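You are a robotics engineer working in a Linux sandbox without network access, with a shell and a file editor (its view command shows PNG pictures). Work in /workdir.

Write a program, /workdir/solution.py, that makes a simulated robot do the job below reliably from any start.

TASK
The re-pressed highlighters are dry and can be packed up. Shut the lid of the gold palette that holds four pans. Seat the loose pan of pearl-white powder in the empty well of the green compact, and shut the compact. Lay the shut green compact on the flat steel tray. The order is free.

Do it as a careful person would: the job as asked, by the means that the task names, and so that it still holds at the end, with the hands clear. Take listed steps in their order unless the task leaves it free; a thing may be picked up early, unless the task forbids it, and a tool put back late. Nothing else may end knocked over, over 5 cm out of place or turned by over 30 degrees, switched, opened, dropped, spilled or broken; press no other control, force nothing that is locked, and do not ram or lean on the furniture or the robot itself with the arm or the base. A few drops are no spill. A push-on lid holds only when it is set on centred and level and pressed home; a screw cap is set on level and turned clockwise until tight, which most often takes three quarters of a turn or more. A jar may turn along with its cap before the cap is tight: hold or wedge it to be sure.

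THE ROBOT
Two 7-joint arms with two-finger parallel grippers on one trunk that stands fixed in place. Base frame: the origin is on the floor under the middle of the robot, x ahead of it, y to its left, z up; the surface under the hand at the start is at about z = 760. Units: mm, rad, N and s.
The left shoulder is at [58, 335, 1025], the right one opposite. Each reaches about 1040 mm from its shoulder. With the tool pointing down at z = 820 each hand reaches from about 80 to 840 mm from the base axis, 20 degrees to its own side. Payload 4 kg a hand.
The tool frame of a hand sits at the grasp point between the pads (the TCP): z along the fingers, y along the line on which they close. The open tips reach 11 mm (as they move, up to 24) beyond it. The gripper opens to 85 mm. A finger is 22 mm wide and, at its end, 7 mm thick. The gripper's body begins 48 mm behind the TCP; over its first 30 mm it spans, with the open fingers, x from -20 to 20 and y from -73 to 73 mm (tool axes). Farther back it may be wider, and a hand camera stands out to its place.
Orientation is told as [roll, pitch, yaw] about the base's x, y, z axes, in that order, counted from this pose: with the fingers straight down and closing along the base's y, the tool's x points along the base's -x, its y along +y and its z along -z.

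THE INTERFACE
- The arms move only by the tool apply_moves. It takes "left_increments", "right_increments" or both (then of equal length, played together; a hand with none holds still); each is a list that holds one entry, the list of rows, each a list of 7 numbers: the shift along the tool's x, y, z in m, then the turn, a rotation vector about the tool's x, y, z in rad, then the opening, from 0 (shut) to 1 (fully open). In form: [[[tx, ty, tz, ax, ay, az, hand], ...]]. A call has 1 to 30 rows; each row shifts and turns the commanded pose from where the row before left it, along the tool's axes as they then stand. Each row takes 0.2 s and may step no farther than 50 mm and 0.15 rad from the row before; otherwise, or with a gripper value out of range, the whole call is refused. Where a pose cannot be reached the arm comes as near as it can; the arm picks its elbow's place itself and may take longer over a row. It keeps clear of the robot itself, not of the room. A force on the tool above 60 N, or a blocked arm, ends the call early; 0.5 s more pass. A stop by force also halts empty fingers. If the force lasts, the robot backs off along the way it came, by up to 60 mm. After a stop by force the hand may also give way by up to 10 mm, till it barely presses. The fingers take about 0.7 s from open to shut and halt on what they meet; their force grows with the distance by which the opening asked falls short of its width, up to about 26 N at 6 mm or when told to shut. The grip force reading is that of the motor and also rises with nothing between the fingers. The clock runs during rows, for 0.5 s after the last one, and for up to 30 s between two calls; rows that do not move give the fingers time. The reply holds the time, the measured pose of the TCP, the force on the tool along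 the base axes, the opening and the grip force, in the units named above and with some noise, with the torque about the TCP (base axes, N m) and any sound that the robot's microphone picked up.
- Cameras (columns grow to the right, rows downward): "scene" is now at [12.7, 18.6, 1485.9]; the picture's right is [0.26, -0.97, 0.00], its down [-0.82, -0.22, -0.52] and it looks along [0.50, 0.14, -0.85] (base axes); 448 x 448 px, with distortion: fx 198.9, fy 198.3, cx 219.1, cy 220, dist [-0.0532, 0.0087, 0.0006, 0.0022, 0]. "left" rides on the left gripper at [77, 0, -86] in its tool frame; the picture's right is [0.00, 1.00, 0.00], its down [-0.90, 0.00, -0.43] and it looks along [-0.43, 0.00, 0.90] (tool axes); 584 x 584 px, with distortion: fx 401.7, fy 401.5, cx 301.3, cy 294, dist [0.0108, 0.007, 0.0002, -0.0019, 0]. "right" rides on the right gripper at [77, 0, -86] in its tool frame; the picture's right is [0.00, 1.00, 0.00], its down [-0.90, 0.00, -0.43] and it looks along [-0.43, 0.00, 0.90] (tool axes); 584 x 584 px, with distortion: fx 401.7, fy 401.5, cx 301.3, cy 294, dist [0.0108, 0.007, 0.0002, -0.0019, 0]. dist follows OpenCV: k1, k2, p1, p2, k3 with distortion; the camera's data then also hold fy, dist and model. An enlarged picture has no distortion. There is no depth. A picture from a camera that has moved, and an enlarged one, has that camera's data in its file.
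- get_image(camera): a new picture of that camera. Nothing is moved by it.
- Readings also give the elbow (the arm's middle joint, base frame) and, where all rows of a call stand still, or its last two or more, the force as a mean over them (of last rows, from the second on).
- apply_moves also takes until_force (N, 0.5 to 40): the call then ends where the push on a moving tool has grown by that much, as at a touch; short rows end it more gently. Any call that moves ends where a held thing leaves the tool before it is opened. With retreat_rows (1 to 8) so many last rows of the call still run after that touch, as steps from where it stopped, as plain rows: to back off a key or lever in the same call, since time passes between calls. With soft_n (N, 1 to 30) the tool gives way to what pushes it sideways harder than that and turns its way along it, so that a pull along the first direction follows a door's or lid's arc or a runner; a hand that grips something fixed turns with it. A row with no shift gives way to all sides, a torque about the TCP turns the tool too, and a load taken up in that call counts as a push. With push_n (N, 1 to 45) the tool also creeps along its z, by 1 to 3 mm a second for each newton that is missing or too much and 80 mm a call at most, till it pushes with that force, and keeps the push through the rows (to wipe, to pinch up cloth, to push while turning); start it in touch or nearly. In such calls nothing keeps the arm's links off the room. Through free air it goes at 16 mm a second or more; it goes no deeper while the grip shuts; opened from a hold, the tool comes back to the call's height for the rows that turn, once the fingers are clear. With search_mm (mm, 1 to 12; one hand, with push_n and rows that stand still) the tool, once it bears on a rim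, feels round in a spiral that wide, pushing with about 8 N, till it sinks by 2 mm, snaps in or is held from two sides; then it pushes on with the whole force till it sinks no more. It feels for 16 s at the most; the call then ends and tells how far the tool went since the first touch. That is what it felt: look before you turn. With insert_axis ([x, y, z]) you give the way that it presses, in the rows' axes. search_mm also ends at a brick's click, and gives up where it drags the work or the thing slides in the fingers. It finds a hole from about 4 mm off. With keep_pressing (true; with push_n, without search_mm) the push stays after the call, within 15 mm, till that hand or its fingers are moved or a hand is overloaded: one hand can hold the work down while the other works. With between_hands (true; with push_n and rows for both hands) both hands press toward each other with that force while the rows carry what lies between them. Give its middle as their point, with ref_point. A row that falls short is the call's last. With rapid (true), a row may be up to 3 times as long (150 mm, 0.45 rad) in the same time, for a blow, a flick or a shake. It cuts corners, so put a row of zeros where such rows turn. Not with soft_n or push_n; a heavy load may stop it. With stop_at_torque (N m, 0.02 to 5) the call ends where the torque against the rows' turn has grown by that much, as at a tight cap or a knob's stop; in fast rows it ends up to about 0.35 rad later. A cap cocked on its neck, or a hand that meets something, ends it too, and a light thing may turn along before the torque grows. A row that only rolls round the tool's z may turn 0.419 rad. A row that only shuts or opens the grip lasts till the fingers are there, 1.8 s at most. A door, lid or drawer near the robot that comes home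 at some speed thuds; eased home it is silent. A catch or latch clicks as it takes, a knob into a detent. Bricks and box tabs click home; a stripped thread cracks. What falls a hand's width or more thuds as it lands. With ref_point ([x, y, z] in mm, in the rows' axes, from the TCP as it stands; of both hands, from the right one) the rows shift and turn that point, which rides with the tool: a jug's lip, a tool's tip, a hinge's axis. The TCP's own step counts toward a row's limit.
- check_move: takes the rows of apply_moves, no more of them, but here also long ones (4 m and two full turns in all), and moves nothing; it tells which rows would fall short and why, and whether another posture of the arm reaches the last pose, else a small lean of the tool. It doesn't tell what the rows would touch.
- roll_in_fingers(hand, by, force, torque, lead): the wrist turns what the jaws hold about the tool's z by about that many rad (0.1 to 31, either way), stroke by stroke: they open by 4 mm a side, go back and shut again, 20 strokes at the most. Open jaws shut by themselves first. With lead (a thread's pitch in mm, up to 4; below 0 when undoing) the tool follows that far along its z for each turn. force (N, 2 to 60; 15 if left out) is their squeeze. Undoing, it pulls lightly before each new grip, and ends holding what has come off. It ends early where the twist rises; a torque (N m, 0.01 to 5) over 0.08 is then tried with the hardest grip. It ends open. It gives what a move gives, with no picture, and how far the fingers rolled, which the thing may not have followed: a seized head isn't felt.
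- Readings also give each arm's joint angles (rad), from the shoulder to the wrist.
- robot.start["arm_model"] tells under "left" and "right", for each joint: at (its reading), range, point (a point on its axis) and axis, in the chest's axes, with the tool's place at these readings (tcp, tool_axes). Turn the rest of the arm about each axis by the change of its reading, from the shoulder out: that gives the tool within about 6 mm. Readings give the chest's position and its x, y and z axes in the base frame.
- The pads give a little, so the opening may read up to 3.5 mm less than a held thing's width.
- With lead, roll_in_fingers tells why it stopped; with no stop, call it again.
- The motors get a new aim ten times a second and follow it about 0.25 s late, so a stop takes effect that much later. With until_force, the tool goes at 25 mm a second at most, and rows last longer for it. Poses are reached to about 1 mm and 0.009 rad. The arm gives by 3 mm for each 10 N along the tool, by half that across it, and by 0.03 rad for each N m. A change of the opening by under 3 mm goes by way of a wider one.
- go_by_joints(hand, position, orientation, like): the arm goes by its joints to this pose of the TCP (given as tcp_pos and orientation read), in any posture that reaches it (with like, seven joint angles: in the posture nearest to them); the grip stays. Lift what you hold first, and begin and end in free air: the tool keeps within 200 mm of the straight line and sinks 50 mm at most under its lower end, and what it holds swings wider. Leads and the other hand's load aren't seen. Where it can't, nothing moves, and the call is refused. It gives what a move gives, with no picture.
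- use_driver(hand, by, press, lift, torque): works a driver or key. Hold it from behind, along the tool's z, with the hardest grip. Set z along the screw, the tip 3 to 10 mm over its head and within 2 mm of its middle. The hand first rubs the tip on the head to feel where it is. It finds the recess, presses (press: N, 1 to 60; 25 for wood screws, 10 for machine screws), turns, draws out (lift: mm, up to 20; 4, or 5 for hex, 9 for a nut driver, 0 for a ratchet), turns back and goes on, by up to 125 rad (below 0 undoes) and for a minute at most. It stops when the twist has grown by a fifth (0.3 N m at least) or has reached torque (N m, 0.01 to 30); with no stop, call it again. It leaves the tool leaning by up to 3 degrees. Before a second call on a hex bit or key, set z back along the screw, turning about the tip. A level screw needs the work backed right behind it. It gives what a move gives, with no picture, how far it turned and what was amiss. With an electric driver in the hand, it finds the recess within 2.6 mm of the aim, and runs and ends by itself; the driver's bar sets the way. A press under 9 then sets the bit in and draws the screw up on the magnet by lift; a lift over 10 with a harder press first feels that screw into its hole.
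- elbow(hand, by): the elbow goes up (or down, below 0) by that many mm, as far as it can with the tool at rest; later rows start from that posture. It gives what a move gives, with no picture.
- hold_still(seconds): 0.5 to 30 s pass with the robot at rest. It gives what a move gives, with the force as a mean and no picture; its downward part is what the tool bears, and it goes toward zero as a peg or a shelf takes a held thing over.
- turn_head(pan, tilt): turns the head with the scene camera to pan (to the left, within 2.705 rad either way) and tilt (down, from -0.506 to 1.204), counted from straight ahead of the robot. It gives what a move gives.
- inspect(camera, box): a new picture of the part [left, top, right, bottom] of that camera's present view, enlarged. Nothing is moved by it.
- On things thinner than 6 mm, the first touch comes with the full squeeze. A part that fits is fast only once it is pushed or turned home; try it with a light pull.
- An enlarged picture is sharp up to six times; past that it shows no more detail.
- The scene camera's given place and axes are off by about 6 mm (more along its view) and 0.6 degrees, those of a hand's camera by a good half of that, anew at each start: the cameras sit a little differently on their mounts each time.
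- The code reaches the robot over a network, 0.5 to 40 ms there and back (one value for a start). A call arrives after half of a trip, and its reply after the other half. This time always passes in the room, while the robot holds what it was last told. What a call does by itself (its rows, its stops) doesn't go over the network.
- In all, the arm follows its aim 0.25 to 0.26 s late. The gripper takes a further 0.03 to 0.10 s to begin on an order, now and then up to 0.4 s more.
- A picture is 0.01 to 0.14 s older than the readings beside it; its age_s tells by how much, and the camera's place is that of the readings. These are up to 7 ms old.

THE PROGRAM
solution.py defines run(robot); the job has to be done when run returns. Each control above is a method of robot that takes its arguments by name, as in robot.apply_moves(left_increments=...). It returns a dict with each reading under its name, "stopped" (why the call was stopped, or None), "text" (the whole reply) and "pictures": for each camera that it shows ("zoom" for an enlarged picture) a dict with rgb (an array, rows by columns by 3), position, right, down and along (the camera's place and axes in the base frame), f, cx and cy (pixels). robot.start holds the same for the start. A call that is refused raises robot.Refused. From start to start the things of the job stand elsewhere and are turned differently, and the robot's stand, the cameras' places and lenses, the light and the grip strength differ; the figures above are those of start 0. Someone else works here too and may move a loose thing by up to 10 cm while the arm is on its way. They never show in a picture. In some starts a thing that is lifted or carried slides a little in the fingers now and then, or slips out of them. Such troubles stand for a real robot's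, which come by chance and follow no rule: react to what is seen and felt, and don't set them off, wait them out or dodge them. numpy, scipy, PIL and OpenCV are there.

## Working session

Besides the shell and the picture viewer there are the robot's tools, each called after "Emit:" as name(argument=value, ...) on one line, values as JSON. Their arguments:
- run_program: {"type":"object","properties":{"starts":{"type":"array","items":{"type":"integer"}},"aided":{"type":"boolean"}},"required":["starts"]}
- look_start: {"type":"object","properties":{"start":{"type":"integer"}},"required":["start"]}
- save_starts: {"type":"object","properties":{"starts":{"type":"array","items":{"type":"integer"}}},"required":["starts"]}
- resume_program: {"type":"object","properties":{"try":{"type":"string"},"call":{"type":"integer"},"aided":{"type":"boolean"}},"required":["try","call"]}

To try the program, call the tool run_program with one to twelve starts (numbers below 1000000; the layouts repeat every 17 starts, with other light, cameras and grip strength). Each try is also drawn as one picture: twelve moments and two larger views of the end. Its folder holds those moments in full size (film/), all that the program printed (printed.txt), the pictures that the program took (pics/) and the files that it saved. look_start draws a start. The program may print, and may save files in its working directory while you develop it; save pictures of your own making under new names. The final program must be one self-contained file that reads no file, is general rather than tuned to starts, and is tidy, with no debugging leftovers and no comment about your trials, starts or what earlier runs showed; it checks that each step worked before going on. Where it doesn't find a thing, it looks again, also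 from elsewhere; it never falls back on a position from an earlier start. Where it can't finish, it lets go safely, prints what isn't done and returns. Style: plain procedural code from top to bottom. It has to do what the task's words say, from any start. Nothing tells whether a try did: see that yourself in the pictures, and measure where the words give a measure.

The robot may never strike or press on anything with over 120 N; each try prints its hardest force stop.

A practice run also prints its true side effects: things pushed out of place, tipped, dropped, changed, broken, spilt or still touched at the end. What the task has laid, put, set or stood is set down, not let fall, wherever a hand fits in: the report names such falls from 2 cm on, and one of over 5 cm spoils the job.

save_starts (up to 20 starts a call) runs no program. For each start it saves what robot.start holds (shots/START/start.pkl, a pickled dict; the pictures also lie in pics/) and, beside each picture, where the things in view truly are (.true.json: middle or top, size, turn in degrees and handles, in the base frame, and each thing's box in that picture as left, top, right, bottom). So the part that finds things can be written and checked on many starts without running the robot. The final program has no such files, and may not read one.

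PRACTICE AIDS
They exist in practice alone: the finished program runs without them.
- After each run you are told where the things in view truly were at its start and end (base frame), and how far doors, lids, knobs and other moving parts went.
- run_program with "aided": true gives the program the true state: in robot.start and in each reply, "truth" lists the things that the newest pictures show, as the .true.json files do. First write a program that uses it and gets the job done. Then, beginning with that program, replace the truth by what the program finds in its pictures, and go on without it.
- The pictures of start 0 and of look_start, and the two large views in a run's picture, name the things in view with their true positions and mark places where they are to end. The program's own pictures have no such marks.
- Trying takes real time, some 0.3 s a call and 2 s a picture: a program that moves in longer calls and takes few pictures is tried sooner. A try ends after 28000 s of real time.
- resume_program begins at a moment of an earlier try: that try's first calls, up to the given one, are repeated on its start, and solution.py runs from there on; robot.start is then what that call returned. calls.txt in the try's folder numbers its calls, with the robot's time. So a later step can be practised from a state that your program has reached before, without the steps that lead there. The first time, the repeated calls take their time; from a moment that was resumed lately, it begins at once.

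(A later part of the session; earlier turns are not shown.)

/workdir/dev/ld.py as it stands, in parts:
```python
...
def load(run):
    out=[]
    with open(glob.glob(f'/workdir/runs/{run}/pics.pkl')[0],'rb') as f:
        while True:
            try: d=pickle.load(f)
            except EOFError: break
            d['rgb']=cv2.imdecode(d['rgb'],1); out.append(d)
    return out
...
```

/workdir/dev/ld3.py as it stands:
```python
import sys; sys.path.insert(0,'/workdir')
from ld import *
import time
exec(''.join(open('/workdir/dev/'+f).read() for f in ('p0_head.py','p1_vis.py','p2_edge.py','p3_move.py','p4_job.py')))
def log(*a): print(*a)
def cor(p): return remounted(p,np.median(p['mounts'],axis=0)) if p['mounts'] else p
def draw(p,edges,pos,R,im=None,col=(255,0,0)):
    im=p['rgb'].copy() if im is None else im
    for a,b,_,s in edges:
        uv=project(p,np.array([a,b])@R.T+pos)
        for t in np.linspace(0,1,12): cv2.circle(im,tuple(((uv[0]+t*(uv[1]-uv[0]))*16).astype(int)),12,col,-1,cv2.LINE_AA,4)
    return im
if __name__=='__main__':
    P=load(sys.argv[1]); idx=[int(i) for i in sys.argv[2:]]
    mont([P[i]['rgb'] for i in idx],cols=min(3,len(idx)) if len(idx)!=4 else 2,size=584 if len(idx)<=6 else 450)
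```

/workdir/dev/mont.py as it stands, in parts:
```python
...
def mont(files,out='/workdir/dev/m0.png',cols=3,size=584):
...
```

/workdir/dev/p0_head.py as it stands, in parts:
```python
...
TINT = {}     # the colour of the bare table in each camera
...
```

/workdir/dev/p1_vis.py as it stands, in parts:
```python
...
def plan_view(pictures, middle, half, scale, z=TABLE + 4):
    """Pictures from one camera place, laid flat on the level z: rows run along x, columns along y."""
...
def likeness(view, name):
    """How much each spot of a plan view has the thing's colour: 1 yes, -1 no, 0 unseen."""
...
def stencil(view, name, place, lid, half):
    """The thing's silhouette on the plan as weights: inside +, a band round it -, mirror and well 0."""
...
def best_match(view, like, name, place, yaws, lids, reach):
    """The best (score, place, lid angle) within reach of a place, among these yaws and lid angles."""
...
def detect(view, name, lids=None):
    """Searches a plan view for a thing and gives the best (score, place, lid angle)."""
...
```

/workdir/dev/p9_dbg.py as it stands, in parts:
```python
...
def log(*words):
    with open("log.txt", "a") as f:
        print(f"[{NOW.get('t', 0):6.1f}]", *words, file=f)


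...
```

Emit:
run_program(starts=[20,21,22,23,24,25])

```text
start 20: the program ran to its end; ended at 326 s after 185 calls; force stops 0; side effects: none; picture: runs/010_start20/film.png
truly, at the start (base frame, mm): palette lid middle [740.0, 63.0, 804.0], turned to 105.0 degrees (shut 0.0, open 180.0); pearl highlighter pan middle [518.0, -341.0, 762.0], turned -11.0 degrees; well of the compact top [518.0, -226.0, 763.0], turned -141.0 degrees; compact lid middle [542.0, -256.0, 792.0], turned to 110.1 degrees (shut 0.0, open 110.0); powder compact middle [518.0, -226.0, 764.0], turned -141.0 degrees; drying tray top [416.0, 341.0, 761.0], turned -65.0 degrees; peach highlighter pan middle [692.0, 104.0, 771.0], turned -87.0 degrees; drying tray middle [416.0, 341.0, 764.0], turned -65.0 degrees; copper highlighter pan middle [723.0, 106.0, 771.0], turned -87.0 degrees; lipstick cap middle [735.0, 235.0, 775.0], turned 86.0 degrees; highlighter palette middle [738.0, 107.0, 770.0], turned -87.0 degrees; ribbed hand towel middle [748.0, 150.0, 763.0], its own corners [[605.0, 323.0, 763.0], [615.0, -26.0, 763.0], [874.0, -38.0, 763.0], [870.0, 333.0, 763.0]], 100% lying open; silicone applicator brush middle [742.0, 269.0, 769.0], turned 0.0 degrees; pan tamper middle [750.0, -295.0, 789.0], turned -75.0 degrees; bronze highlighter pan middle [753.0, 108.0, 771.0], turned -87.0 degrees; paper towel middle [723.0, -155.0, 761.0], its own corners [[702.0, -77.0, 764.0], [647.0, -183.0, 760.0], [745.0, -233.0, 760.0], [799.0, -127.0, 761.0]], 100% lying open
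truly, at the end (base frame, mm): palette lid middle [737.0, 107.0, 776.0], turned to -0.0 degrees (shut 0.0, open 180.0); well of the compact top [416.0, 341.0, 764.0], turned 115.0 degrees; compact lid middle [416.0, 341.0, 772.0], turned to -0.0 degrees (shut 0.0, open 110.0); powder compact middle [416.0, 341.0, 765.0], turned 115.0 degrees; drying tray top [416.0, 341.0, 761.0], turned -65.0 degrees; sticky note middle [450.0, 650.0, 760.0], its own corners [[412.0, 685.0, 760.0], [415.0, 612.0, 760.0], [488.0, 615.0, 760.0], [485.0, 688.0, 760.0]], 100% lying open; sticky note middle [450.0, 750.0, 760.0], its own corners [[411.0, 784.0, 760.0], [416.0, 711.0, 760.0], [489.0, 716.0, 760.0], [484.0, 789.0, 760.0]], 100% lying open; drying tray middle [416.0, 341.0, 764.0], turned -65.0 degrees; sponge middle [640.0, -550.0, 776.0]
truly, parts that move: palette lid turns from 0 (shut) to 180 (open) degrees: 105 at the start, -0 to 105 on the way, -0 at the end; compact lid turns from 0 (shut) to 110 (open) degrees: 110.1 at the start, -0 to 110.1 on the way, -0 at the end; digital scale tare button slides from 0 (shut) to 2 (open) mm: -0 at the start, -0 to -0 on the way, -0 at the end; compact lid turns from 0 (shut) to 110 (open) degrees: 110.1 at the start, 110.1 to 110.2 on the way, 110.2 at the end; compact lid turns from 0 (shut) to 110 (open) degrees: -0 at the start, -0 to -0 on the way, -0 at the end; dial turns from 0 (shut) to 355 (open) degrees: 0 at the start, 0 to 0 on the way, 0 at the end; compact lid turns from 0 (shut) to 110 (open) degrees: -0 at the start, -0 to -0 on the way, -0 at the end; compact lid turns from 0 (shut) to 110 (open) degrees: 110.7 at the start, 110.7 to 110.7 on the way, 110.7 at the end

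start 21: the program ran to its end; ended at 291 s after 155 calls; force stops 0; side effects: none; picture: runs/010_start21/film.png
truly, at the start (base frame, mm): palette lid middle [790.0, 63.0, 804.0], turned to 105.0 degrees (shut 0.0, open 180.0); pearl highlighter pan middle [544.0, -299.0, 762.0], turned -20.0 degrees; well of the compact top [542.0, 25.0, 763.0], turned -59.0 degrees; compact lid middle [575.0, 45.0, 792.0], turned to 110.1 degrees (shut 0.0, open 110.0); powder compact middle [542.0, 25.0, 764.0], turned -59.0 degrees; drying tray top [444.0, 207.0, 761.0], turned -118.0 degrees; drying tray middle [444.0, 207.0, 764.0], turned -118.0 degrees; silicone applicator brush middle [792.0, 269.0, 769.0], turned 0.0 degrees; makeup spatula middle [786.0, 285.0, 767.0], turned -1.0 degrees; lipstick cap middle [785.0, 235.0, 775.0], turned 86.0 degrees; lipstick middle [819.0, 232.0, 775.0], turned 86.0 degrees; peach highlighter pan middle [742.0, 104.0, 771.0], turned -87.0 degrees; paper towel middle [773.0, -155.0, 761.0], its own corners [[752.0, -77.0, 764.0], [697.0, -183.0, 760.0], [795.0, -233.0, 760.0], [849.0, -127.0, 761.0]], 100% lying open; ribbed hand towel middle [798.0, 150.0, 763.0], its own corners [[655.0, 323.0, 763.0], [665.0, -26.0, 763.0], [924.0, -38.0, 763.0], [920.0, 333.0, 763.0]], 100% lying open; copper highlighter pan middle [773.0, 106.0, 771.0], turned -87.0 degrees; face cloth middle [810.0, 485.0, 773.0], its own corners [[673.0, 625.0, 768.0], [677.0, 361.0, 767.0], [943.0, 363.0, 775.0], [940.0, 609.0, 775.0]], 100% lying open
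truly, at the end (base frame, mm): palette lid middle [788.0, 107.0, 776.0], turned to -0.0 degrees (shut 0.0, open 180.0); pearl highlighter pan middle [442.0, 209.0, 766.0], turned 63.0 degrees; well of the compact top [442.0, 208.0, 764.0], turned -116.0 degrees; compact lid middle [442.0, 208.0, 772.0], turned to 0.0 degrees (shut 0.0, open 110.0); powder compact middle [442.0, 208.0, 765.0], turned -116.0 degrees; drying tray top [444.0, 207.0, 761.0], turned -118.0 degrees; sticky note middle [500.0, 650.0, 760.0], its own corners [[462.0, 685.0, 760.0], [465.0, 612.0, 760.0], [538.0, 614.0, 760.0], [535.0, 688.0, 760.0]], 100% lying open; sticky note middle [500.0, 750.0, 760.0], its own corners [[461.0, 784.0, 760.0], [466.0, 711.0, 760.0], [539.0, 716.0, 760.0], [534.0, 789.0, 760.0]], 100% lying open; sponge middle [690.0, -550.0, 776.0]
truly, parts that move: palette lid turns from 0 (shut) to 180 (open) degrees: 105 at the start, -0 to 105 on the way, -0 at the end; compact lid turns from 0 (shut) to 110 (open) degrees: 110.1 at the start, -0 to 110.2 on the way, 0 at the end; compact lid turns from 0 (shut) to 110 (open) degrees: 110.1 at the start, 110.1 to 110.1 on the way, 110.1 at the end; compact lid turns from 0 (shut) to 110 (open) degrees: -0 at the start, -0 to -0 on the way, -0 at the end; dial turns from 0 (shut) to 355 (open) degrees: 0 at the start, 0 to 0 on the way, 0 at the end

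start 22: the program ran to its end; ended at 404 s after 217 calls; force stops 0; side effects: none; picture: runs/010_start22/film.png
truly, at the start (base frame, mm): palette lid middle [790.0, -37.0, 804.0], turned to 105.0 degrees (shut 0.0, open 180.0); pearl highlighter pan middle [462.0, -473.0, 762.0], turned 104.0 degrees; well of the compact top [607.0, -251.0, 763.0], turned -20.0 degrees; compact lid middle [620.0, -215.0, 792.0], turned to 110.1 degrees (shut 0.0, open 110.0); powder compact middle [607.0, -251.0, 764.0], turned -20.0 degrees; drying tray top [533.0, -20.0, 761.0], turned -99.0 degrees; drying tray middle [533.0, -20.0, 764.0], turned -99.0 degrees; pan tamper middle [800.0, -395.0, 789.0], turned -75.0 degrees; sponge middle [690.0, -650.0, 776.0]; paper towel middle [773.0, -255.0, 761.0], its own corners [[752.0, -177.0, 764.0], [697.0, -283.0, 760.0], [795.0, -333.0, 760.0], [849.0, -226.0, 761.0]], 100% lying open
truly, at the end (base frame, mm): palette lid middle [791.0, -58.0, 772.0], turned to 176.1 degrees (shut 0.0, open 180.0); pearl highlighter pan middle [530.0, -21.0, 766.0], turned 81.0 degrees; well of the compact top [531.0, -21.0, 764.0], turned -99.0 degrees; compact lid middle [531.0, -21.0, 772.0], turned to 0.0 degrees (shut 0.0, open 110.0); powder compact middle [531.0, -21.0, 765.0], turned -99.0 degrees; drying tray top [533.0, -20.0, 761.0], turned -99.0 degrees; sticky note middle [500.0, 650.0, 760.0], its own corners [[461.0, 684.0, 760.0], [466.0, 611.0, 760.0], [539.0, 616.0, 760.0], [534.0, 689.0, 760.0]], 100% lying open; sticky note middle [500.0, 550.0, 760.0], its own corners [[462.0, 585.0, 760.0], [465.0, 512.0, 760.0], [538.0, 515.0, 760.0], [535.0, 588.0, 760.0]], 100% lying open; sponge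 middle [690.0, -650.0, 776.0]
truly, parts that move: palette lid turns from 0 (shut) to 180 (open) degrees: 105 at the start, 105 to 176.1 on the way, 176.1 at the end; compact lid turns from 0 (shut) to 110 (open) degrees: 110.1 at the start, -0 to 110.3 on the way, 0 at the end; compact lid turns from 0 (shut) to 110 (open) degrees: 110.1 at the start, 110.1 to 110.2 on the way, 110.2 at the end; compact lid turns from 0 (shut) to 110 (open) degrees: -0 at the start, -0 to -0 on the way, -0 at the end; dial turns from 0 (shut) to 355 (open) degrees: 0 at the start, 0 to 0 on the way, 0 at the end; compact lid turns from 0 (shut) to 110 (open) degrees: 59.9 at the start, 59.9 to 59.9 on the way, 59.9 at the end; compact lid turns from 0 (shut) to 110 (open) degrees: 0.1 at the start, -0 to 0.1 on the way, -0 at the end
Not done: shutting the palette (the palette's lid did not stay down).

start 23: the program ran to its end; ended at 288 s after 158 calls; force stops 0; side effects: drying tray was pushed out of place; picture: runs/010_start23/film.png
truly, at the start (base frame, mm): palette lid middle [790.0, 63.0, 804.0], turned to 105.0 degrees (shut 0.0, open 180.0); pearl highlighter pan middle [547.0, -273.0, 762.0], turned 127.0 degrees; well of the compact top [519.0, 56.0, 763.0], turned -116.0 degrees; compact lid middle [554.0, 39.0, 792.0], turned to 110.1 degrees (shut 0.0, open 110.0); powder compact middle [519.0, 56.0, 764.0], turned -116.0 degrees; drying tray top [495.0, 447.0, 761.0], turned -73.0 degrees; drying tray middle [495.0, 447.0, 764.0], turned -73.0 degrees; silicone applicator brush middle [792.0, 269.0, 769.0], turned 0.0 degrees; makeup spatula middle [786.0, 285.0, 767.0], turned -1.0 degrees; lipstick cap middle [785.0, 235.0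, 775.0], turned 86.0 degrees; lipstick middle [819.0, 232.0, 775.0], turned 86.0 degrees; paper towel middle [773.0, -155.0, 761.0], its own corners [[752.0, -77.0, 764.0], [697.0, -183.0, 760.0], [795.0, -233.0, 760.0], [849.0, -127.0, 761.0]], 100% lying open; peach highlighter pan middle [742.0, 104.0, 771.0], turned -87.0 degrees; face cloth middle [810.0, 485.0, 773.0], its own corners [[673.0, 625.0, 768.0], [677.0, 361.0, 767.0], [943.0, 363.0, 775.0], [940.0, 609.0, 775.0]], 100% lying open; ribbed hand towel middle [798.0, 150.0, 763.0], its own corners [[655.0, 323.0, 763.0], [665.0, -26.0, 763.0], [924.0, -38.0, 763.0], [920.0, 333.0, 763.0]], 100% lying open; copper highlighter pan middle [773.0, 106.0, 771.0], turned -87.0 degrees
truly, at the end (base frame, mm): palette lid middle [788.0, 107.0, 776.0], turned to -0.0 degrees (shut 0.0, open 180.0); pearl highlighter pan middle [493.0, 510.0, 766.0], turned -73.0 degrees; well of the compact top [493.0, 510.0, 764.0], turned -73.0 degrees; compact lid middle [493.0, 510.0, 772.0], turned to 0.0 degrees (shut 0.0, open 110.0); powder compact middle [493.0, 510.0, 765.0], turned -73.0 degrees; drying tray top [496.0, 510.0, 761.0], turned -82.0 degrees; sticky note middle [500.0, 650.0, 760.0], its own corners [[462.0, 685.0, 760.0], [465.0, 612.0, 760.0], [538.0, 614.0, 760.0], [535.0, 688.0, 760.0]], 100% lying open; drying tray middle [496.0, 510.0, 764.0], turned -82.0 degrees; sticky note middle [500.0, 750.0, 760.0], its own corners [[461.0, 784.0, 760.0], [466.0, 711.0, 760.0], [539.0, 716.0, 760.0], [534.0, 789.0, 760.0]], 100% lying open; sponge middle [690.0, -550.0, 776.0]
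truly, parts that move: palette lid turns from 0 (shut) to 180 (open) degrees: 105 at the start, -0 to 105 on the way, -0 at the end; compact lid turns from 0 (shut) to 110 (open) degrees: 110.1 at the start, -0 to 110.3 on the way, 0 at the end; digital scale tare button slides from 0 (shut) to 2 (open) mm: -0 at the start, -0 to -0 on the way, -0 at the end; compact lid turns from 0 (shut) to 110 (open) degrees: 110.1 at the start, 110.1 to 110.1 on the way, 110.1 at the end; compact lid turns from 0 (shut) to 110 (open) degrees: -0 at the start, -0 to -0 on the way, -0 at the end; dial turns from 0 (shut) to 355 (open) degrees: 0 at the start, 0 to 0 on the way, 0 at the end

start 24: the program ran to its end; ended at 297 s after 156 calls; force stops 0; side effects: none; picture: runs/010_start24/film.png
truly, at the start (base frame, mm): palette lid middle [840.0, 13.0, 804.0], turned to 105.0 degrees (shut 0.0, open 180.0); pearl highlighter pan middle [461.0, -337.0, 762.0], turned 155.0 degrees; well of the compact top [507.0, -188.0, 763.0], turned -105.0 degrees; compact lid middle [544.0, -198.0, 792.0], turned to 110.1 degrees (shut 0.0, open 110.0); powder compact middle [507.0, -188.0, 764.0], turned -105.0 degrees; drying tray top [506.0, 59.0, 761.0], turned -143.0 degrees; drying tray middle [506.0, 59.0, 764.0], turned -143.0 degrees; peach highlighter pan middle [792.0, 54.0, 771.0], turned -87.0 degrees; lipstick cap middle [835.0, 185.0, 775.0], turned 86.0 degrees; silicone applicator brush middle [842.0, 219.0, 769.0], turned 0.0 degrees; copper highlighter pan middle [823.0, 56.0, 771.0], turned -87.0 degrees; makeup spatula middle [836.0, 235.0, 767.0], turned -1.0 degrees; highlighter palette middle [838.0, 57.0, 770.0], turned -87.0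 degrees; ribbed hand towel middle [848.0, 100.0, 763.0], its own corners [[705.0, 273.0, 763.0], [715.0, -76.0, 763.0], [974.0, -88.0, 763.0], [970.0, 283.0, 763.0]], 100% lying open; lipstick middle [869.0, 182.0, 775.0], turned 86.0 degrees; bronze highlighter pan middle [853.0, 58.0, 771.0], turned -87.0 degrees
truly, at the end (base frame, mm): palette lid middle [838.0, 57.0, 776.0], turned to -0.0 degrees (shut 0.0, open 180.0); pearl highlighter pan middle [505.0, 61.0, 766.0], turned -142.0 degrees; well of the compact top [506.0, 60.0, 764.0], turned -143.0 degrees; compact lid middle [506.0, 60.0, 772.0], turned to 0.0 degrees (shut 0.0, open 110.0); powder compact middle [506.0, 60.0, 765.0], turned -143.0 degrees; drying tray top [506.0, 59.0, 761.0], turned -143.0 degrees; sticky note middle [550.0, 600.0, 760.0], its own corners [[512.0, 635.0, 760.0], [515.0, 562.0, 760.0], [588.0, 564.0, 760.0], [585.0, 638.0, 760.0]], 100% lying open; sticky note middle [550.0, 700.0, 760.0], its own corners [[511.0, 734.0, 760.0], [516.0, 661.0, 760.0], [589.0, 665.0, 760.0], [584.0, 739.0, 760.0]], 100% lying open
truly, parts that move: palette lid turns from 0 (shut) to 180 (open) degrees: 105 at the start, -0 to 105 on the way, -0 at the end; compact lid turns from 0 (shut) to 110 (open) degrees: 110.1 at the start, -0 to 110.5 on the way, 0 at the end

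start 25: the program ran to its end; ended at 332 s after 191 calls; force stops 0; side effects: none; picture: runs/010_start25/film.png
truly, at the start (base frame, mm): palette lid middle [840.0, 13.0, 804.0], turned to 105.0 degrees (shut 0.0, open 180.0); pearl highlighter pan middle [444.0, -369.0, 762.0], turned -150.0 degrees; well of the compact top [470.0, 35.0, 763.0], turned 147.0 degrees; compact lid middle [449.0, 3.0, 792.0], turned to 110.1 degrees (shut 0.0, open 110.0); powder compact middle [470.0, 35.0, 764.0], turned 147.0 degrees; drying tray top [494.0, 334.0, 761.0], turned 126.0 degrees; drying tray middle [494.0, 334.0, 764.0], turned 126.0 degrees; paper towel middle [823.0, -205.0, 761.0], its own corners [[802.0, -127.0, 764.0], [747.0, -233.0, 760.0], [845.0, -283.0, 760.0], [899.0, -177.0, 761.0]], 100% lying open; lipstick cap middle [835.0, 185.0, 775.0], turned 86.0 degrees; silicone applicator brush middle [842.0, 219.0, 769.0], turned 0.0 degrees; peach highlighter pan middle [792.0, 54.0, 771.0], turned -87.0 degrees; makeup spatula middle [836.0, 235.0, 767.0], turned -1.0 degrees; pan tamper middle [850.0, -345.0, 789.0], turned -75.0 degrees; copper highlighter pan middle [823.0, 56.0, 771.0], turned -87.0 degrees; lipstick middle [869.0, 182.0, 775.0], turned 86.0 degrees; ribbed hand towel middle [848.0, 100.0, 763.0], its own corners [[705.0, 273.0, 763.0], [715.0, -76.0, 763.0], [974.0, -88.0, 763.0], [970.0, 283.0, 763.0]], 100% lying open
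truly, at the end (base frame, mm): palette lid middle [838.0, 57.0, 776.0], turned to -0.0 degrees (shut 0.0, open 180.0); pearl highlighter pan middle [495.0, 334.0, 766.0], turned 125.0 degrees; well of the compact top [494.0, 334.0, 764.0], turned 125.0 degrees; compact lid middle [494.0, 334.0, 772.0], turned to -0.0 degrees (shut 0.0, open 110.0); powder compact middle [494.0, 334.0, 765.0], turned 125.0 degrees; drying tray top [494.0, 334.0, 761.0], turned 126.0 degrees; sticky note middle [550.0, 600.0, 760.0], its own corners [[512.0, 635.0, 760.0], [515.0, 562.0, 760.0], [588.0, 564.0, 760.0], [585.0, 638.0, 760.0]], 100% lying open; sticky note middle [550.0, 700.0, 760.0], its own corners [[511.0, 734.0, 760.0], [516.0, 661.0, 760.0], [589.0, 665.0, 760.0], [584.0, 739.0, 760.0]], 100% lying open; drying tray middle [494.0, 334.0, 764.0], turned 126.0 degrees
truly, parts that move: palette lid turns from 0 (shut) to 180 (open) degrees: 105 at the start, -0 to 105 on the way, -0 at the end; compact lid turns from 0 (shut) to 110 (open) degrees: 110.1 at the start, -0 to 110.3 on the way, -0 at the end
```

```bash
cd /workdir; cat > dev/lg.sh <<'E'
#!/bin/bash
# usage: lg.sh run [pattern-from] [pattern-to]
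grep -v -e choose -e 'mount' -e 'force on the tool changed' /workdir/runs/$1/log.txt | sed -e 's/  */ /g' | awk '/ pic [0-9]+$/{p=$NF; next}{print $0 (p!=""?" #"p:""); p=""}' | sed -n "/${2:-=====}/,/${3:-NEVER}/p" | cut -c1-200
E
chmod +x dev/lg.sh; dev/lg.sh 010_start22 shut_palette seat_pan; echo; dev/lg.sh 010_start23 lay_on
```

```text
[ 16.8] ===== shut_palette
[ 16.8] map palette 0.82 [814. 6. 765. -1.53]
[ 22.7] spot palette 0.67 [791.5 -27. 765. 1.65] 1.85 #0
[ 46.7] touch 774.76 [0.4, -0.4, 0.1]
[ 52.7] spot palette 0.64 [790. 4.5 765. 1.64] 0.0 #1
[ 72.2] touch 774.48 [-0.3, 0.0, 0.2]
[ 78.9] spot palette 0.65 [790. 6. 765. 1.65] 0.0 #2
[ 93.2] touch 776.18 [-0.2, 0.1, -0.8]
[ 99.4] spot palette 0.65 [790. 6. 765. 1.65] 0.0 #3
[ 113.8] touch 774.05 [0.2, -0.5, 0.6]
[ 120.0] spot palette 0.64 [790. 6. 765. 1.65] 0.0 #4
[ 134.5] touch 773.58 [-0.2, 0.1, -0.3]
[ 135.7] ===== seat_pan

[ 241.3] ===== lay_on_tray
[ 241.3] map tray 0.74 [488. 446. 760. 0.32]
[ 246.0] spot tray 0.9 [494. 447.5 760. 0.29] 0.0 #23
[ 249.8] spot compact 0.83 [519.67 55.65 760. 2.67] 0.0 #24
[ 253.0] measure compact 0.85 [519.67 55.65 760. 2.69] #25
[ 256.3] in place compact 0.75 #26
[ 261.0] touch 759.56 [-1.0, 0.3, 0.9]
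[ 263.9] settled 0.35 [-0.07 -0.05 -0.25] [ 0. 0. -0.]
[ 263.9] in place compact 0.72 #27
[ 265.8] gripped 72.0 29.0 761.31
[ 272.0] over tray 0.26 (array([495.7 , 510.4 , 760. , 0.13]), 63.6) #28
[ 273.7] over tray 0.4 (array([494.4 , 509.5 , 760. , 0.14]), 1.1) #29
[ 277.8] touch 770.11 [0.4, 0.6, -0.1]
[ 283.9] spot tray 0.82 [495.7 510.4 760. 0.14] 0.0 #30
[ 285.9] spot compact 0.86 [493.9 510.5 760. 0.28] 0.0 #31
```

View /workdir/runs/010_start22/film.png

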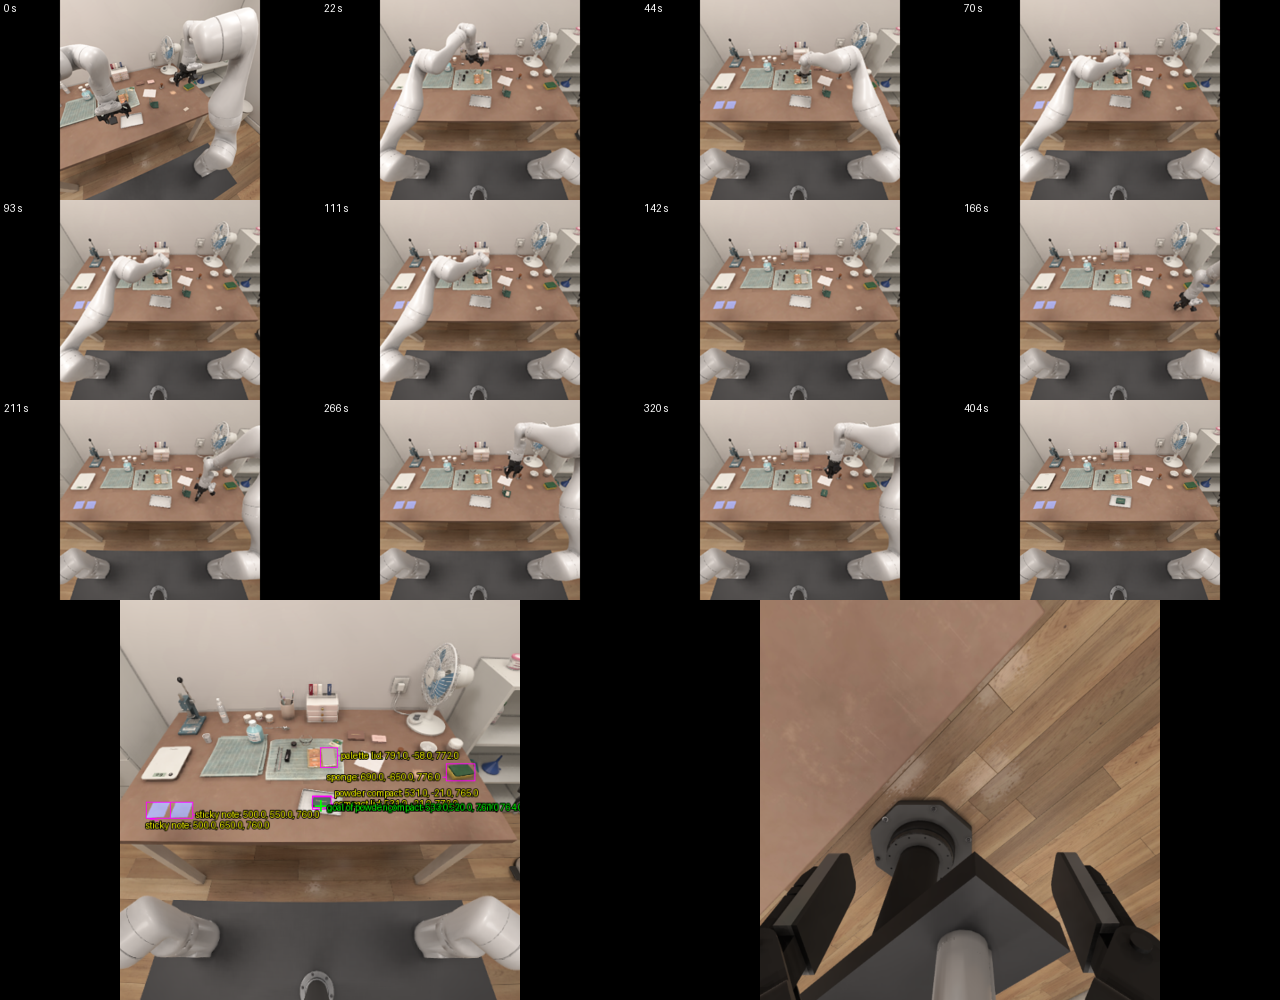

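```bash
cd /workdir/dev; cat > v4.py <<'E'
from ld3 import *
A=load('010_start22'); B=load('010_start23'); C=load('010_start21')
mont([A[0]['rgb'],A[1]['rgb'],C[0]['rgb'],B[27]['rgb'],B[28]['rgb'],B[29]['rgb']],cols=3,size=520)
E
python3 v4.py; grep -n -A12 "left_incr\|right_incr" ../runs/010_start23/calls.txt | tail -0; tail -32 ../runs/010_start23/calls.txt | cut -c1-200
```

```text
127 248.9 s go_by_joints
128 249.8 s apply_moves
129 249.8 s get_image
130 251.6 s go_by_joints
131 253.0 s apply_moves
132 253.0 s get_image
133 254.9 s apply_moves
134 256.3 s apply_moves
135 256.3 s get_image
136 261.0 s apply_moves
137 261.9 s apply_moves
138 262.9 s apply_moves
139 263.9 s apply_moves
140 263.9 s get_image
141 265.8 s apply_moves
142 267.3 s apply_moves
143 272.0 s apply_moves
144 272.0 s get_image
145 273.7 s apply_moves
146 273.8 s get_image
147 275.4 s hold_still
148 277.8 s apply_moves
149 278.9 s apply_moves
150 280.2 s apply_moves
151 281.8 s apply_moves
152 283.0 s go_by_joints
153 283.9 s apply_moves
154 283.9 s get_image
155 284.9 s go_by_joints
156 285.9 s apply_moves
157 285.9 s get_image
158 288.2 s go_by_joints
```

View /workdir/dev/m0.png

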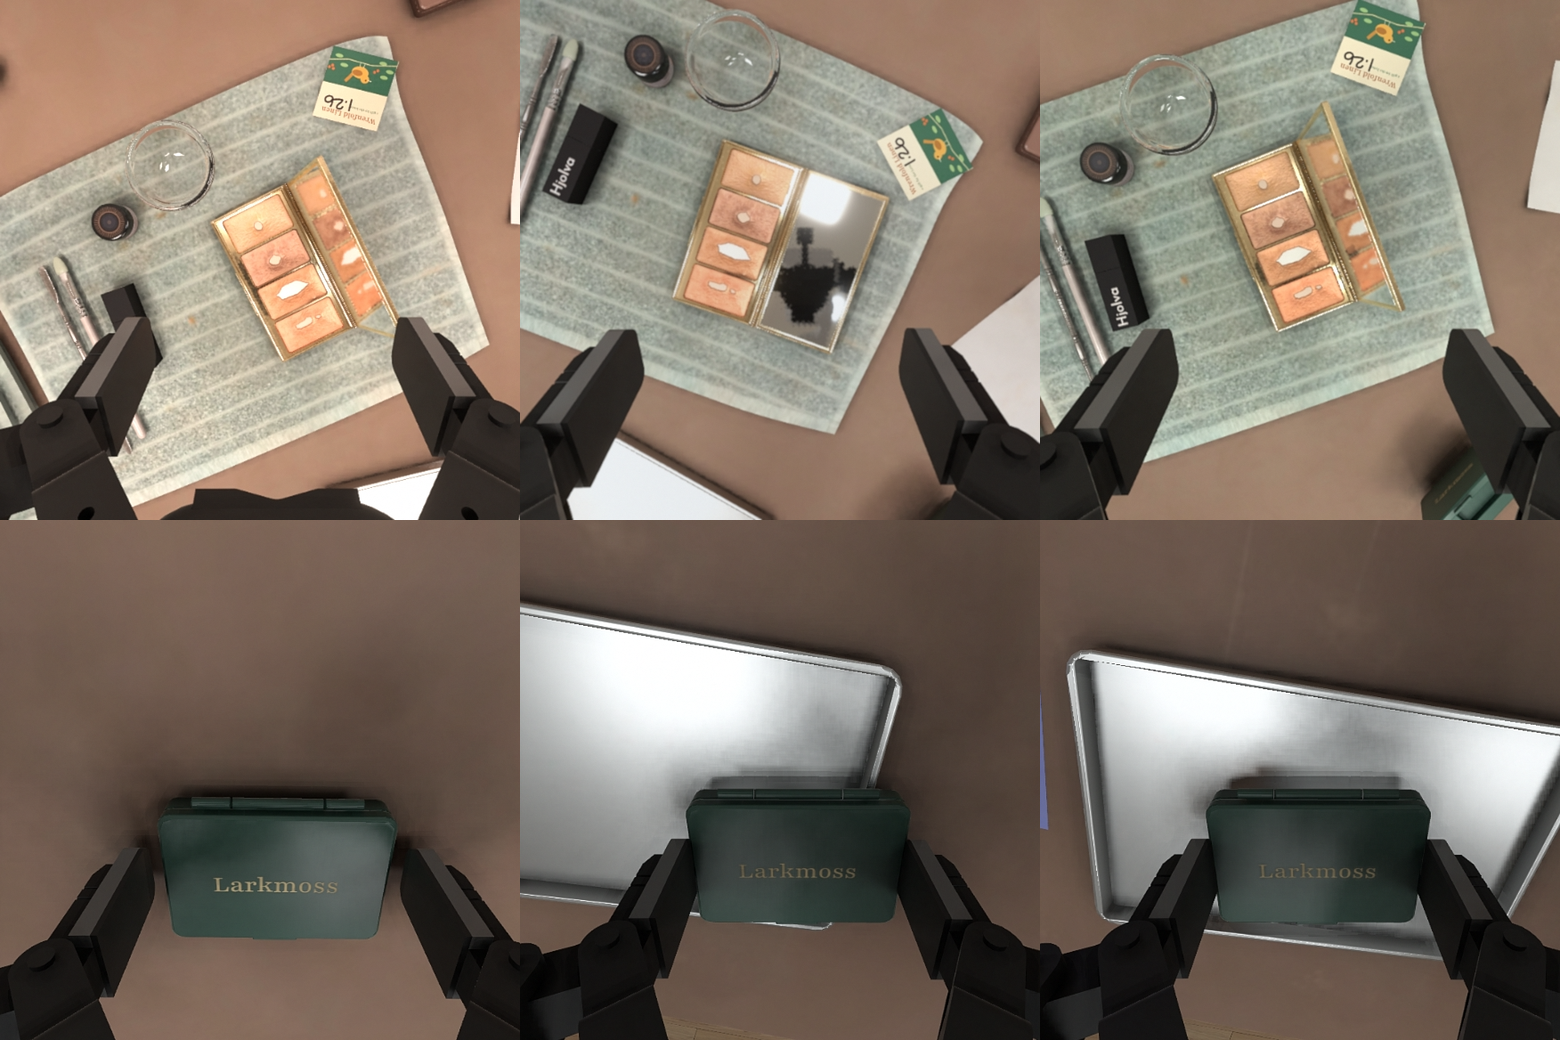

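```bash
cd /workdir; for s in 20 21 22 23 24 25; do echo "--- $s"; dev/lg.sh 010_start$s | grep -e sight -e ' off ' -e LOST -e stopped -e 'in place' -e gripped -e fit -e ASTRAY -e REFUSED -e aside -e 'lid gap' | cut -c1-150 | awk '/in place/{s=s" "$NF-1" "$(NF-1); ip=ip" "$(NF-2)":"$(NF-1); next}{print}END{print ip}'; dev/lg.sh 010_start$s | grep -e spot -e measure | awk '{for(i=1;i<=NF;i++) if($i=="spot"||$i=="measure") printf "%s:%s ", substr($(i+1),1,3), $(i+2)}END{print ""}'; done
```

```text
--- 20
[ 39.0] stopped None click
[ 67.6] fit [ 518.78 -341.14 760.01] [-0. -0. 1.] 1.0 #5
[ 83.6] gripped 48.6 14.2 761.13
[ 89.9] sight pan [-0.53 1.05 22.79] [0. 0.01 0. ] 1.0 well [ 519.14 -225.3 760. ] [ 1.14 3.7 -0. ] -0.026 1.0 #9
[ 97.9] off [-0.06 0.3 -2.08] (0, 0)
[ 99.5] sight pan [-0.55 1.23 22.94] [ 0. 0.01 -0. ] 1.0 well [ 519.37 -225.45 759.99] [ 0.22 -0.15 -0.01] -0.003 0.87 #11
[ 106.6] off [-0.06 -0.21 -3.12] (0, 0)
[ 128.3] fit [ 519.05 -225.21 763.06] [ 0. -0.01 1. ] 1.0 #15
[ 158.8] lid gap 72.1
[ 184.8] stopped None click
[ 214.8] aside (np.float32(190.65031), (np.float64(480.0), np.float64(-60.0), np.float64(760.0)))
[ 236.0] gripped 72.4 14.5 762.23
[ 295.2] gripped 71.9 13.8 761.78
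 pan:0.77 pan:0.74 pan:0.36 compact:0.66 compact:0.66 compact:0.73 compact:0.74
pal:0.69 pal:0.63 com:0.77 pan:0.85 pan:0.83 com:0.77 pan:0.85 pan:0.82 com:0.77 com:0.75 com:0.8 tra:0.9 com:0.8 com:0.77 tra:0.91 com:0.77 com:0.78 tra:0.84 com:0.84 
--- 21
[ 38.1] stopped None click
[ 67.2] fit [ 543.93 -299.42 760.24] [-0. -0. 1.] 1.0 #5
[ 99.1] fit [ 458.98 -288.79 760.73] [-0. -0. 1.] 1.0 #11
[ 115.1] gripped 49.1 16.3 761.41
[ 124.1] sight pan [-0.04 -0.25 22.53] [0. 0.01 0. ] 1.0 well [541.49 24.54 759.99] [-1.01 -1.96 -0.01] -0.002 1.0 #15
[ 132.6] off [-0.71 0.09 -3.01] (0, 0)
[ 160.9] fit [541.66 25.66 762.78] [0. 0. 1.] 1.0 #19
[ 191.4] lid gap 72.0
[ 198.1] ASTRAY [521.5 16.2 925.4] [525.43 17.71 925. ] [1.23, 0.682, 0.552, 1.541, 0.293, 0.881, 1.616]
[ 220.2] stopped None click
[ 260.4] gripped 72.3 16.5 761.4
 pan:0.0 pan:0.76 pan:0.73 pan:0.33 compact:0.75 compact:0.73
pal:0.76 pal:0.66 com:0.78 pan:0.85 pan:0.83 com:0.79 pan:0.79 pan:0.84 pan:0.84 com:0.78 pan:0.85 pan:0.84 com:0.79 com:0.78 com:0.8 tra:0.9 com:0.81 com:0.82 tra:0.84 com:0.81 
--- 22
[ 159.4] fit [ 462.57 -472.97 759.85] [ 0. -0. 1.] 1.0 #8
[ 172.2] gripped 48.8 18.6 761.66
[ 177.5] stopped stopped in row 15 (right hand): the held thing left the tool; the commanded pose is now the measured one None
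[ 177.5] LOST 43.4 stopped in row 15 (right hand): the held thing left the tool; the commanded pose is now the measured one
[ 201.8] fit [ 560.87 -324.81 759.9 ] [0. 0. 1.] 1.0 #14
[ 215.5] gripped 49.0 19.0 761.39
[ 218.5] sight pan [-0.77 -0.28 23.04] [-0.01 0.01 -0. ] 1.0 well [ 607.45 -251.12 759.99] [ 1.45 -1.62 -0.01] 0.019 0.87 #18
[ 228.0] off [ 0.06 -0.23 -3.68] (0, 0)
[ 250.4] fit [ 607.57 -251.24 763.29] [0. 0.01 1. ] 1.0 #22
[ 280.4] lid gap 71.9
[ 309.1] stopped None click
[ 377.1] gripped 71.9 18.6 761.18
 pan:0.63 pan:0.54 pan:0.71 pan:0.68 pan:0.55 compact:0.79 compact:0.77
pal:0.67 pal:0.64 pal:0.65 pal:0.65 pal:0.64 com:0.76 pan:0.79 pan:0.79 com:0.78 pan:0.77 pan:0.8 com:0.75 pan:0.84 pan:0.86 com:0.76 com:0.73 com:0.78 com:0.79 tra:0.93 com:0.79 com:0.82 tra:0.86 com:0.82 
--- 23
[ 38.6] stopped None click
[ 64.2] fit [ 547.1 -272.94 760.57] [-0. -0. 1.] 1.0 #5
[ 90.0] fit [ 487.3 -289.98 760.81] [-0.01 -0. 1. ] 1.0 #10
[ 100.4] gripped 48.8 28.1 761.26
[ 110.2] sight pan [ 0.07 -0.6 22.23] [ 0. 0.01 -0. ] 1.0 well [518.17 55.65 760. ] [-2.83 -0.35 -0. ] 0.011 1.0 #14
[ 123.4] off [-0.54 0.11 -2.32] (0, 0)
[ 150.6] fit [518.16 56.81 762.92] [ 0.01 -0.01 1. ] 1.0 #18
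[ 186.2] lid gap 72.3
[ 225.1] stopped None click
[ 265.8] gripped 72.0 29.0 761.31
 pan:-0.0 pan:0.72 pan:0.65 pan:0.36 compact:0.75 compact:0.72
pal:0.78 pal:0.66 com:0.87 pan:0.81 pan:0.84 com:0.87 pan:0.75 pan:0.84 com:0.87 pan:0.8 pan:0.83 com:0.87 com:0.79 com:0.84 tra:0.9 com:0.83 com:0.85 tra:0.82 com:0.86 
--- 24
[ 38.1] stopped None click
[ 66.7] fit [ 460.98 -337.15 760.5 ] [-0. -0. 1.] 1.0 #5
[ 79.7] gripped 43.1 0.5 763.79
[ 96.4] fit [ 461.24 -337.4 760.32] [-0. -0. 1.] 1.0 #11
[ 107.9] gripped 49.1 20.1 761.71
[ 114.9] sight pan [-0.91 1.11 22.87] [-0. 0.01 -0.01] 1.0 well [ 506.92 -186.78 760. ] [-0.08 3.22 -0. ] -0.022 1.0 #15
[ 120.8] off [-0.02 0.24 -3.35] (0, 0)
[ 144.8] fit [ 506.63 -186.55 763.22] [ 0.01 -0.01 1. ] 1.0 #19
[ 177.3] lid gap 72.0
[ 208.5] stopped None click
[ 265.4] gripped 72.1 23.5 761.14
 pan:0.76 pan:0.74 pan:0.76 pan:0.74 pan:0.3 compact:0.76 compact:0.75
pal:0.84 pal:0.7 com:0.86 pan:0.84 pan:0.83 com:0.85 pan:0.83 pan:0.84 com:0.84 pan:0.81 pan:0.83 com:0.82 com:0.8 com:0.82 tra:0.91 com:0.82 com:0.84 tra:0.83 com:0.84 
--- 25
[ 39.6] stopped None click
[ 71.5] fit [ 444.3 -369.22 760.4 ] [ 0. -0. 1.] 1.0 #5
[ 87.1] gripped 49.4 11.8 761.86
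[ 91.6] stopped stopped in row 13 (right hand): the held thing left the tool; the commanded pose is now the measured one None
[ 91.6] LOST 43.5 stopped in row 13 (right hand): the held thing left the tool; the commanded pose is now the measured one
[ 124.8] fit [ 483.36 -251.93 760.04] [-0. -0. 1.] 1.0 #12
[ 136.7] gripped 48.9 12.2 761.08
[ 142.1] stopped stopped in row 17 (right hand): the held thing left the tool; the commanded pose is now the measured one None
[ 142.1] LOST 42.4 stopped in row 17 (right hand): the held thing left the tool; the commanded pose is now the measured one
[ 167.8] fit [562.9 1.26 760.32] [ 0. -0. 1.] 1.0 #18
[ 180.7] gripped 49.3 11.6 761.74
[ 184.2] sight pan [-0.19 0.5 22.65] [-0. 0.01 0. ] 1.0 well [470.83 34.93 760. ] [ 3.33 -0.07 -0. ] 0.008 1.0 #22
[ 191.4] off [ 0.05 0.51 -2.75] (0, 0)
[ 210.9] fit [470.91 34.57 762.97] [-0. -0. 1.] 1.0 #26
[ 238.4] lid gap 72.0
[ 266.8] stopped None click
[ 303.2] gripped 72.1 11.9 761.04
 pan:0.74 pan:0.72 pan:0.75 pan:0.72 pan:0.77 pan:0.75 pan:0.67 compact:0.79 compact:0.75
pal:0.77 pal:0.66 com:0.77 pan:0.79 pan:0.82 com:0.78 pan:0.79 pan:0.81 pan:0.83 com:0.77 pan:0.89 pan:0.86 com:0.76 pan:0.88 pan:0.86 com:0.76 com:0.74 com:0.79 tra:0.91 com:0.78 com:0.85 tra:0.84 com:0.84 
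```

```bash
cd /workdir/dev; cat > v6.py <<'E'
from ld3 import *
A=load('010_start22'); p=cor(A[0]); TINT[p['camera']]=p['tint']
v=plan_view([p],(814,6),240,1.5); like=likeness(v,'palette')
print(p['position'],detect(v,'palette'))
for lid in (1.7,1.83,1.95): print(best_match(v,like,'palette',np.array([788,7,765,-1.52]),[-1.55,-1.52,-1.49],(lid,),8))
out=[]
for pl in (np.array([788,7,765,-1.52]),np.array([791.5,-27,765,1.65])):
    w=stencil(v,'palette',pl,1.83,110); c=np.round((pl[:2]-v['origin'])/1.5).astype(int)
    L=like[c[0]-110:c[0]+111,c[1]-110:c[1]+111]
    im=np.dstack([(L+1)*127]*3); im[w>0]*=(1,.7,.7); im[w<0]=im[w<0]*(.5,.5,1)+(0,0,60); out.append(np.clip(im,0,255).astype(np.uint8))
mont(out,cols=2,size=600)
E
python3 v6.py
```

```text
[ 826.36    2.64 1055.2 ] (0.6696339249610901, array([791.5 , -27.  , 765.  ,   1.65]), np.float64(1.854))
(0.4942113757133484, array([788.5 ,   3.  , 765.  ,  -1.55]), 1.7)
(0.6081116795539856, array([788.5 ,   7.5 , 765.  ,  -1.52]), 1.83)
(0.5023688077926636, array([788.5 ,   6.  , 765.  ,  -1.52]), 1.95)
```

View /workdir/dev/m0.png

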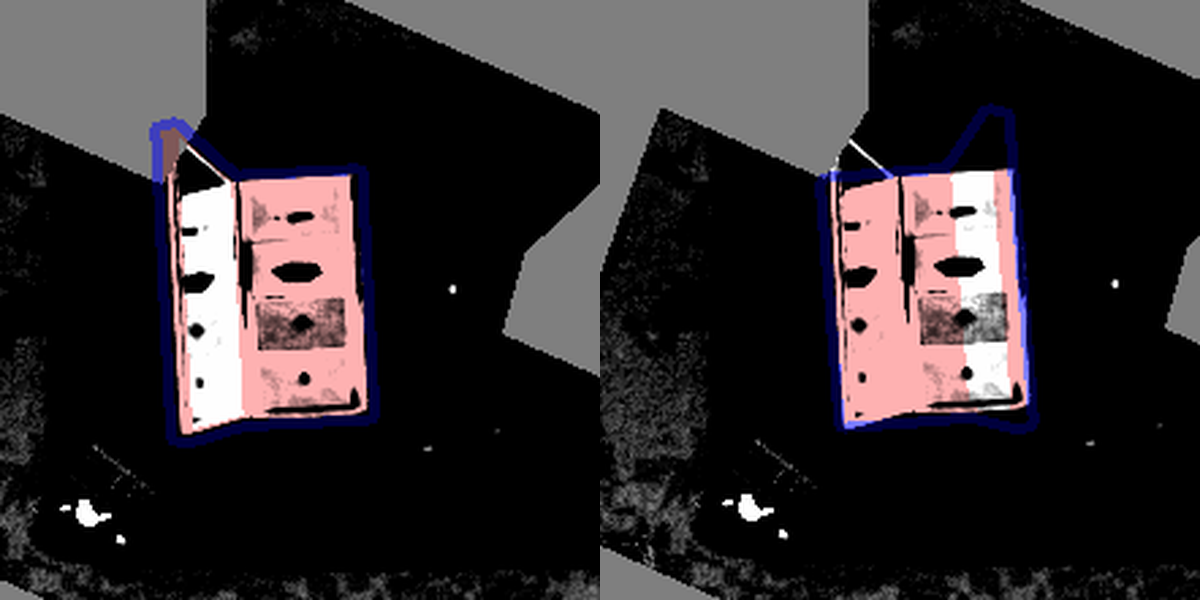

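```bash
cd /workdir; dev/lg.sh 010_start24 seat_pan shut_compact | head -40; grep -A1 -B1 "force on the tool changed" runs/010_start24/log.txt | cut -c1-250 | head -40; cd dev; cat > v7.py <<'E'
from ld3 import *
import re
out=[]
for run,i in (('010_start24',20),('010_start22',9),('010_start22',23)):
    P=load(run); p=cor(P[i]); TINT[p['camera']]=p['tint']; pl=p['where']['pan']
    v=plan_view([p],pl,130.5,1.0); w=stencil(v,'pan',pl,0,130); L=likeness(v,'pan')
    print((w*L).sum()/(abs(w)*v['seen']).sum(), v['bare'].sum()/v['seen'].sum(),[np.percentile(v[k][(w>0)&v['seen']],(10,50,90)) for k in ('bright','cool','blue')])
    im=np.dstack([(L+1)*127]*3); im[w>0]*=(1,.7,.7); im[w<0]=im[w<0]*(.5,.5,1)+(0,0,60); out+= [p['rgb'],np.clip(im,0,255).astype(np.uint8)[80:180,80:180]]
mont(out[0::2]+out[1::2],cols=3,size=400)
E
python3 v7.py
```

```text
[ 47.9] ===== seat_pan
[ 47.9] map compact 0.84 [ 522. -196. 760. -0.25]
[ 58.1] spot compact 0.86 [ 510. -188.5 760. -0.25] 1.9 #2
[ 58.1] map pan 0.79 [ 474. -346. 760. 1.08]
[ 61.1] spot pan 0.84 [ 462. -337. 760. 1.14] 0.0 #3
[ 66.7] measure pan 0.83 [ 460. -338. 760. 1.08] #4
[ 66.7] fit [ 460.98 -337.15 760.5 ] [-0. -0. 1.] 1.0 #5
[ 69.7] in place pan 0.76 #6
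[ 73.8] touch 759.79 [-0.7, 0.3, 0.1]
[ 78.3] settled 0.45 [ 0.32 -0.05 0.3 ] [-0. -0.01 -0.01]
[ 78.3] in place pan 0.74 #7
[ 79.7] gripped 43.1 0.5 763.79
[ 87.8] spot compact 0.85 [ 507. -190. 760. -0.25] 1.88 #8
[ 90.7] spot pan 0.83 [ 459.48 -337.15 760. 1.13] 0.0 #9
[ 96.4] measure pan 0.84 [ 460.48 -338.15 760. 1.12] #10
[ 96.4] fit [ 461.24 -337.4 760.32] [-0. -0. 1.] 1.0 #11
[ 99.5] in place pan 0.76 #12
[ 103.4] touch 759.96 [-1.0, 0.3, 0.1]
[ 106.1] settled 0.35 [ 0.16 -0.1 0.03] [-0. -0. -0.]
[ 106.1] in place pan 0.74 #13
[ 107.9] gripped 49.1 20.1 761.71
[ 114.9] sight pan [-0.91 1.11 22.87] [-0. 0.01 -0.01] 1.0 well [ 506.92 -186.78 760. ] [-0.08 3.22 -0. ] -0.022 1.0 #15
[ 118.4] settled 0.35 [ 0.04 0.24 -0.05] [0. 0. 0.01]
[ 120.8] touch 767.91 [-0.1, 0.6, -0.1]
[ 120.8] off [-0.02 0.24 -3.35] (0, 0)
[ 132.8] spot compact 0.84 [ 506.92 -189.78 760. -0.28] 1.88 #16
[ 135.3] spot pan 0.81 [ 504.3 -188.2 760. 2.9] 0.0 #17
[ 144.8] measure pan 0.83 [ 508.3 -187.2 760. 2.91] #18
[ 144.8] fit [ 506.63 -186.55 763.22] [ 0.01 -0.01 1. ] 1.0 #19
[ 147.9] in place pan 0.3 #20
[ 150.8] touch 767.79 [0.3, 0.4, -0.5]
[ 152.1] ===== shut_compact
[  38.1]   stopped None click
[  41.5]   stopped stopped in row 10 (left hand): the force on the tool changed by as much as was asked; the commanded pose now lies on the row's line, as far along as the tool got None
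[  41.5]   touch 778.38 [0.1, 0.3, 1.9]
--
[  69.7]   in place pan 0.76
[  73.8]   stopped stopped in row 18 (right hand): the force on the tool changed by as much as was asked; the commanded pose now lies on the row's line, as far along as the tool got None
[  73.8]   touch 759.79 [-0.7, 0.3, 0.1]
--
[  99.5]   in place pan 0.76
[ 103.4]   stopped stopped in row 17 (right hand): the force on the tool changed by as much as was asked; the commanded pose now lies on the row's line, as far along as the tool got None
[ 103.4]   touch 759.96 [-1.0, 0.3, 0.1]
--
[ 118.4]   settled 0.35 [ 0.04  0.24 -0.05] [0.   0.   0.01]
[ 120.8]   stopped stopped in row 10 (right hand): the force on the tool changed by as much as was asked; the commanded pose now lies on the row's line, as far along as the tool got None
[ 120.8]   touch 767.91 [-0.1, 0.6, -0.1]
--
[ 147.9]   in place pan 0.3
[ 150.8]   stopped stopped in row 12 (right hand): the force on the tool changed by as much as was asked; the commanded pose now lies on the row's line, as far along as the tool got None
[ 150.8]   touch 767.79 [0.3, 0.4, -0.5]
--
[ 208.5]   stopped None click
[ 210.8]   stopped stopped in row 9 (right hand): the force on the tool changed by as much as was asked; the commanded pose now lies on the row's line, as far along as the tool got None
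[ 210.8]   touch 773.13 [-0.8, -0.8, 0.7]
--
[ 253.9]   in place compact 0.76
[ 258.8]   stopped stopped in row 21 (right hand): the force on the tool changed by as much as was asked; the commanded pose now lies on the row's line, as far along as the tool got None
[ 258.8]   touch 759.6 [0.0, 0.4, 0.3]
--
[ 270.2] over tray 0.38 (array([506.9 ,  57.5 , 760.  ,   2.22]), 4.5)
[ 275.8]   stopped stopped in row 17 (right hand): the force on the tool changed by as much as was asked; the commanded pose now lies on the row's line, as far along as the tool got None
[ 275.8]   touch 762.74 [0.4, 0.0, 1.0]
0.30486768 0.6522207004500098 [array([-0.48,  0.17,  0.27]), array([0.13, 0.15, 0.17]), array([0.03, 0.06, 0.07])]
0.6338848 0.9275334789628644 [array([-0.41,  0.26,  0.35]), array([0.  , 0.12, 0.13]), array([0.  , 0.06, 0.07])]
0.5473902 0.7171074981800534 [array([-0.57,  0.34,  0.5 ]), array([0.12, 0.14, 0.23]), array([0.03, 0.07, 0.08])]
```

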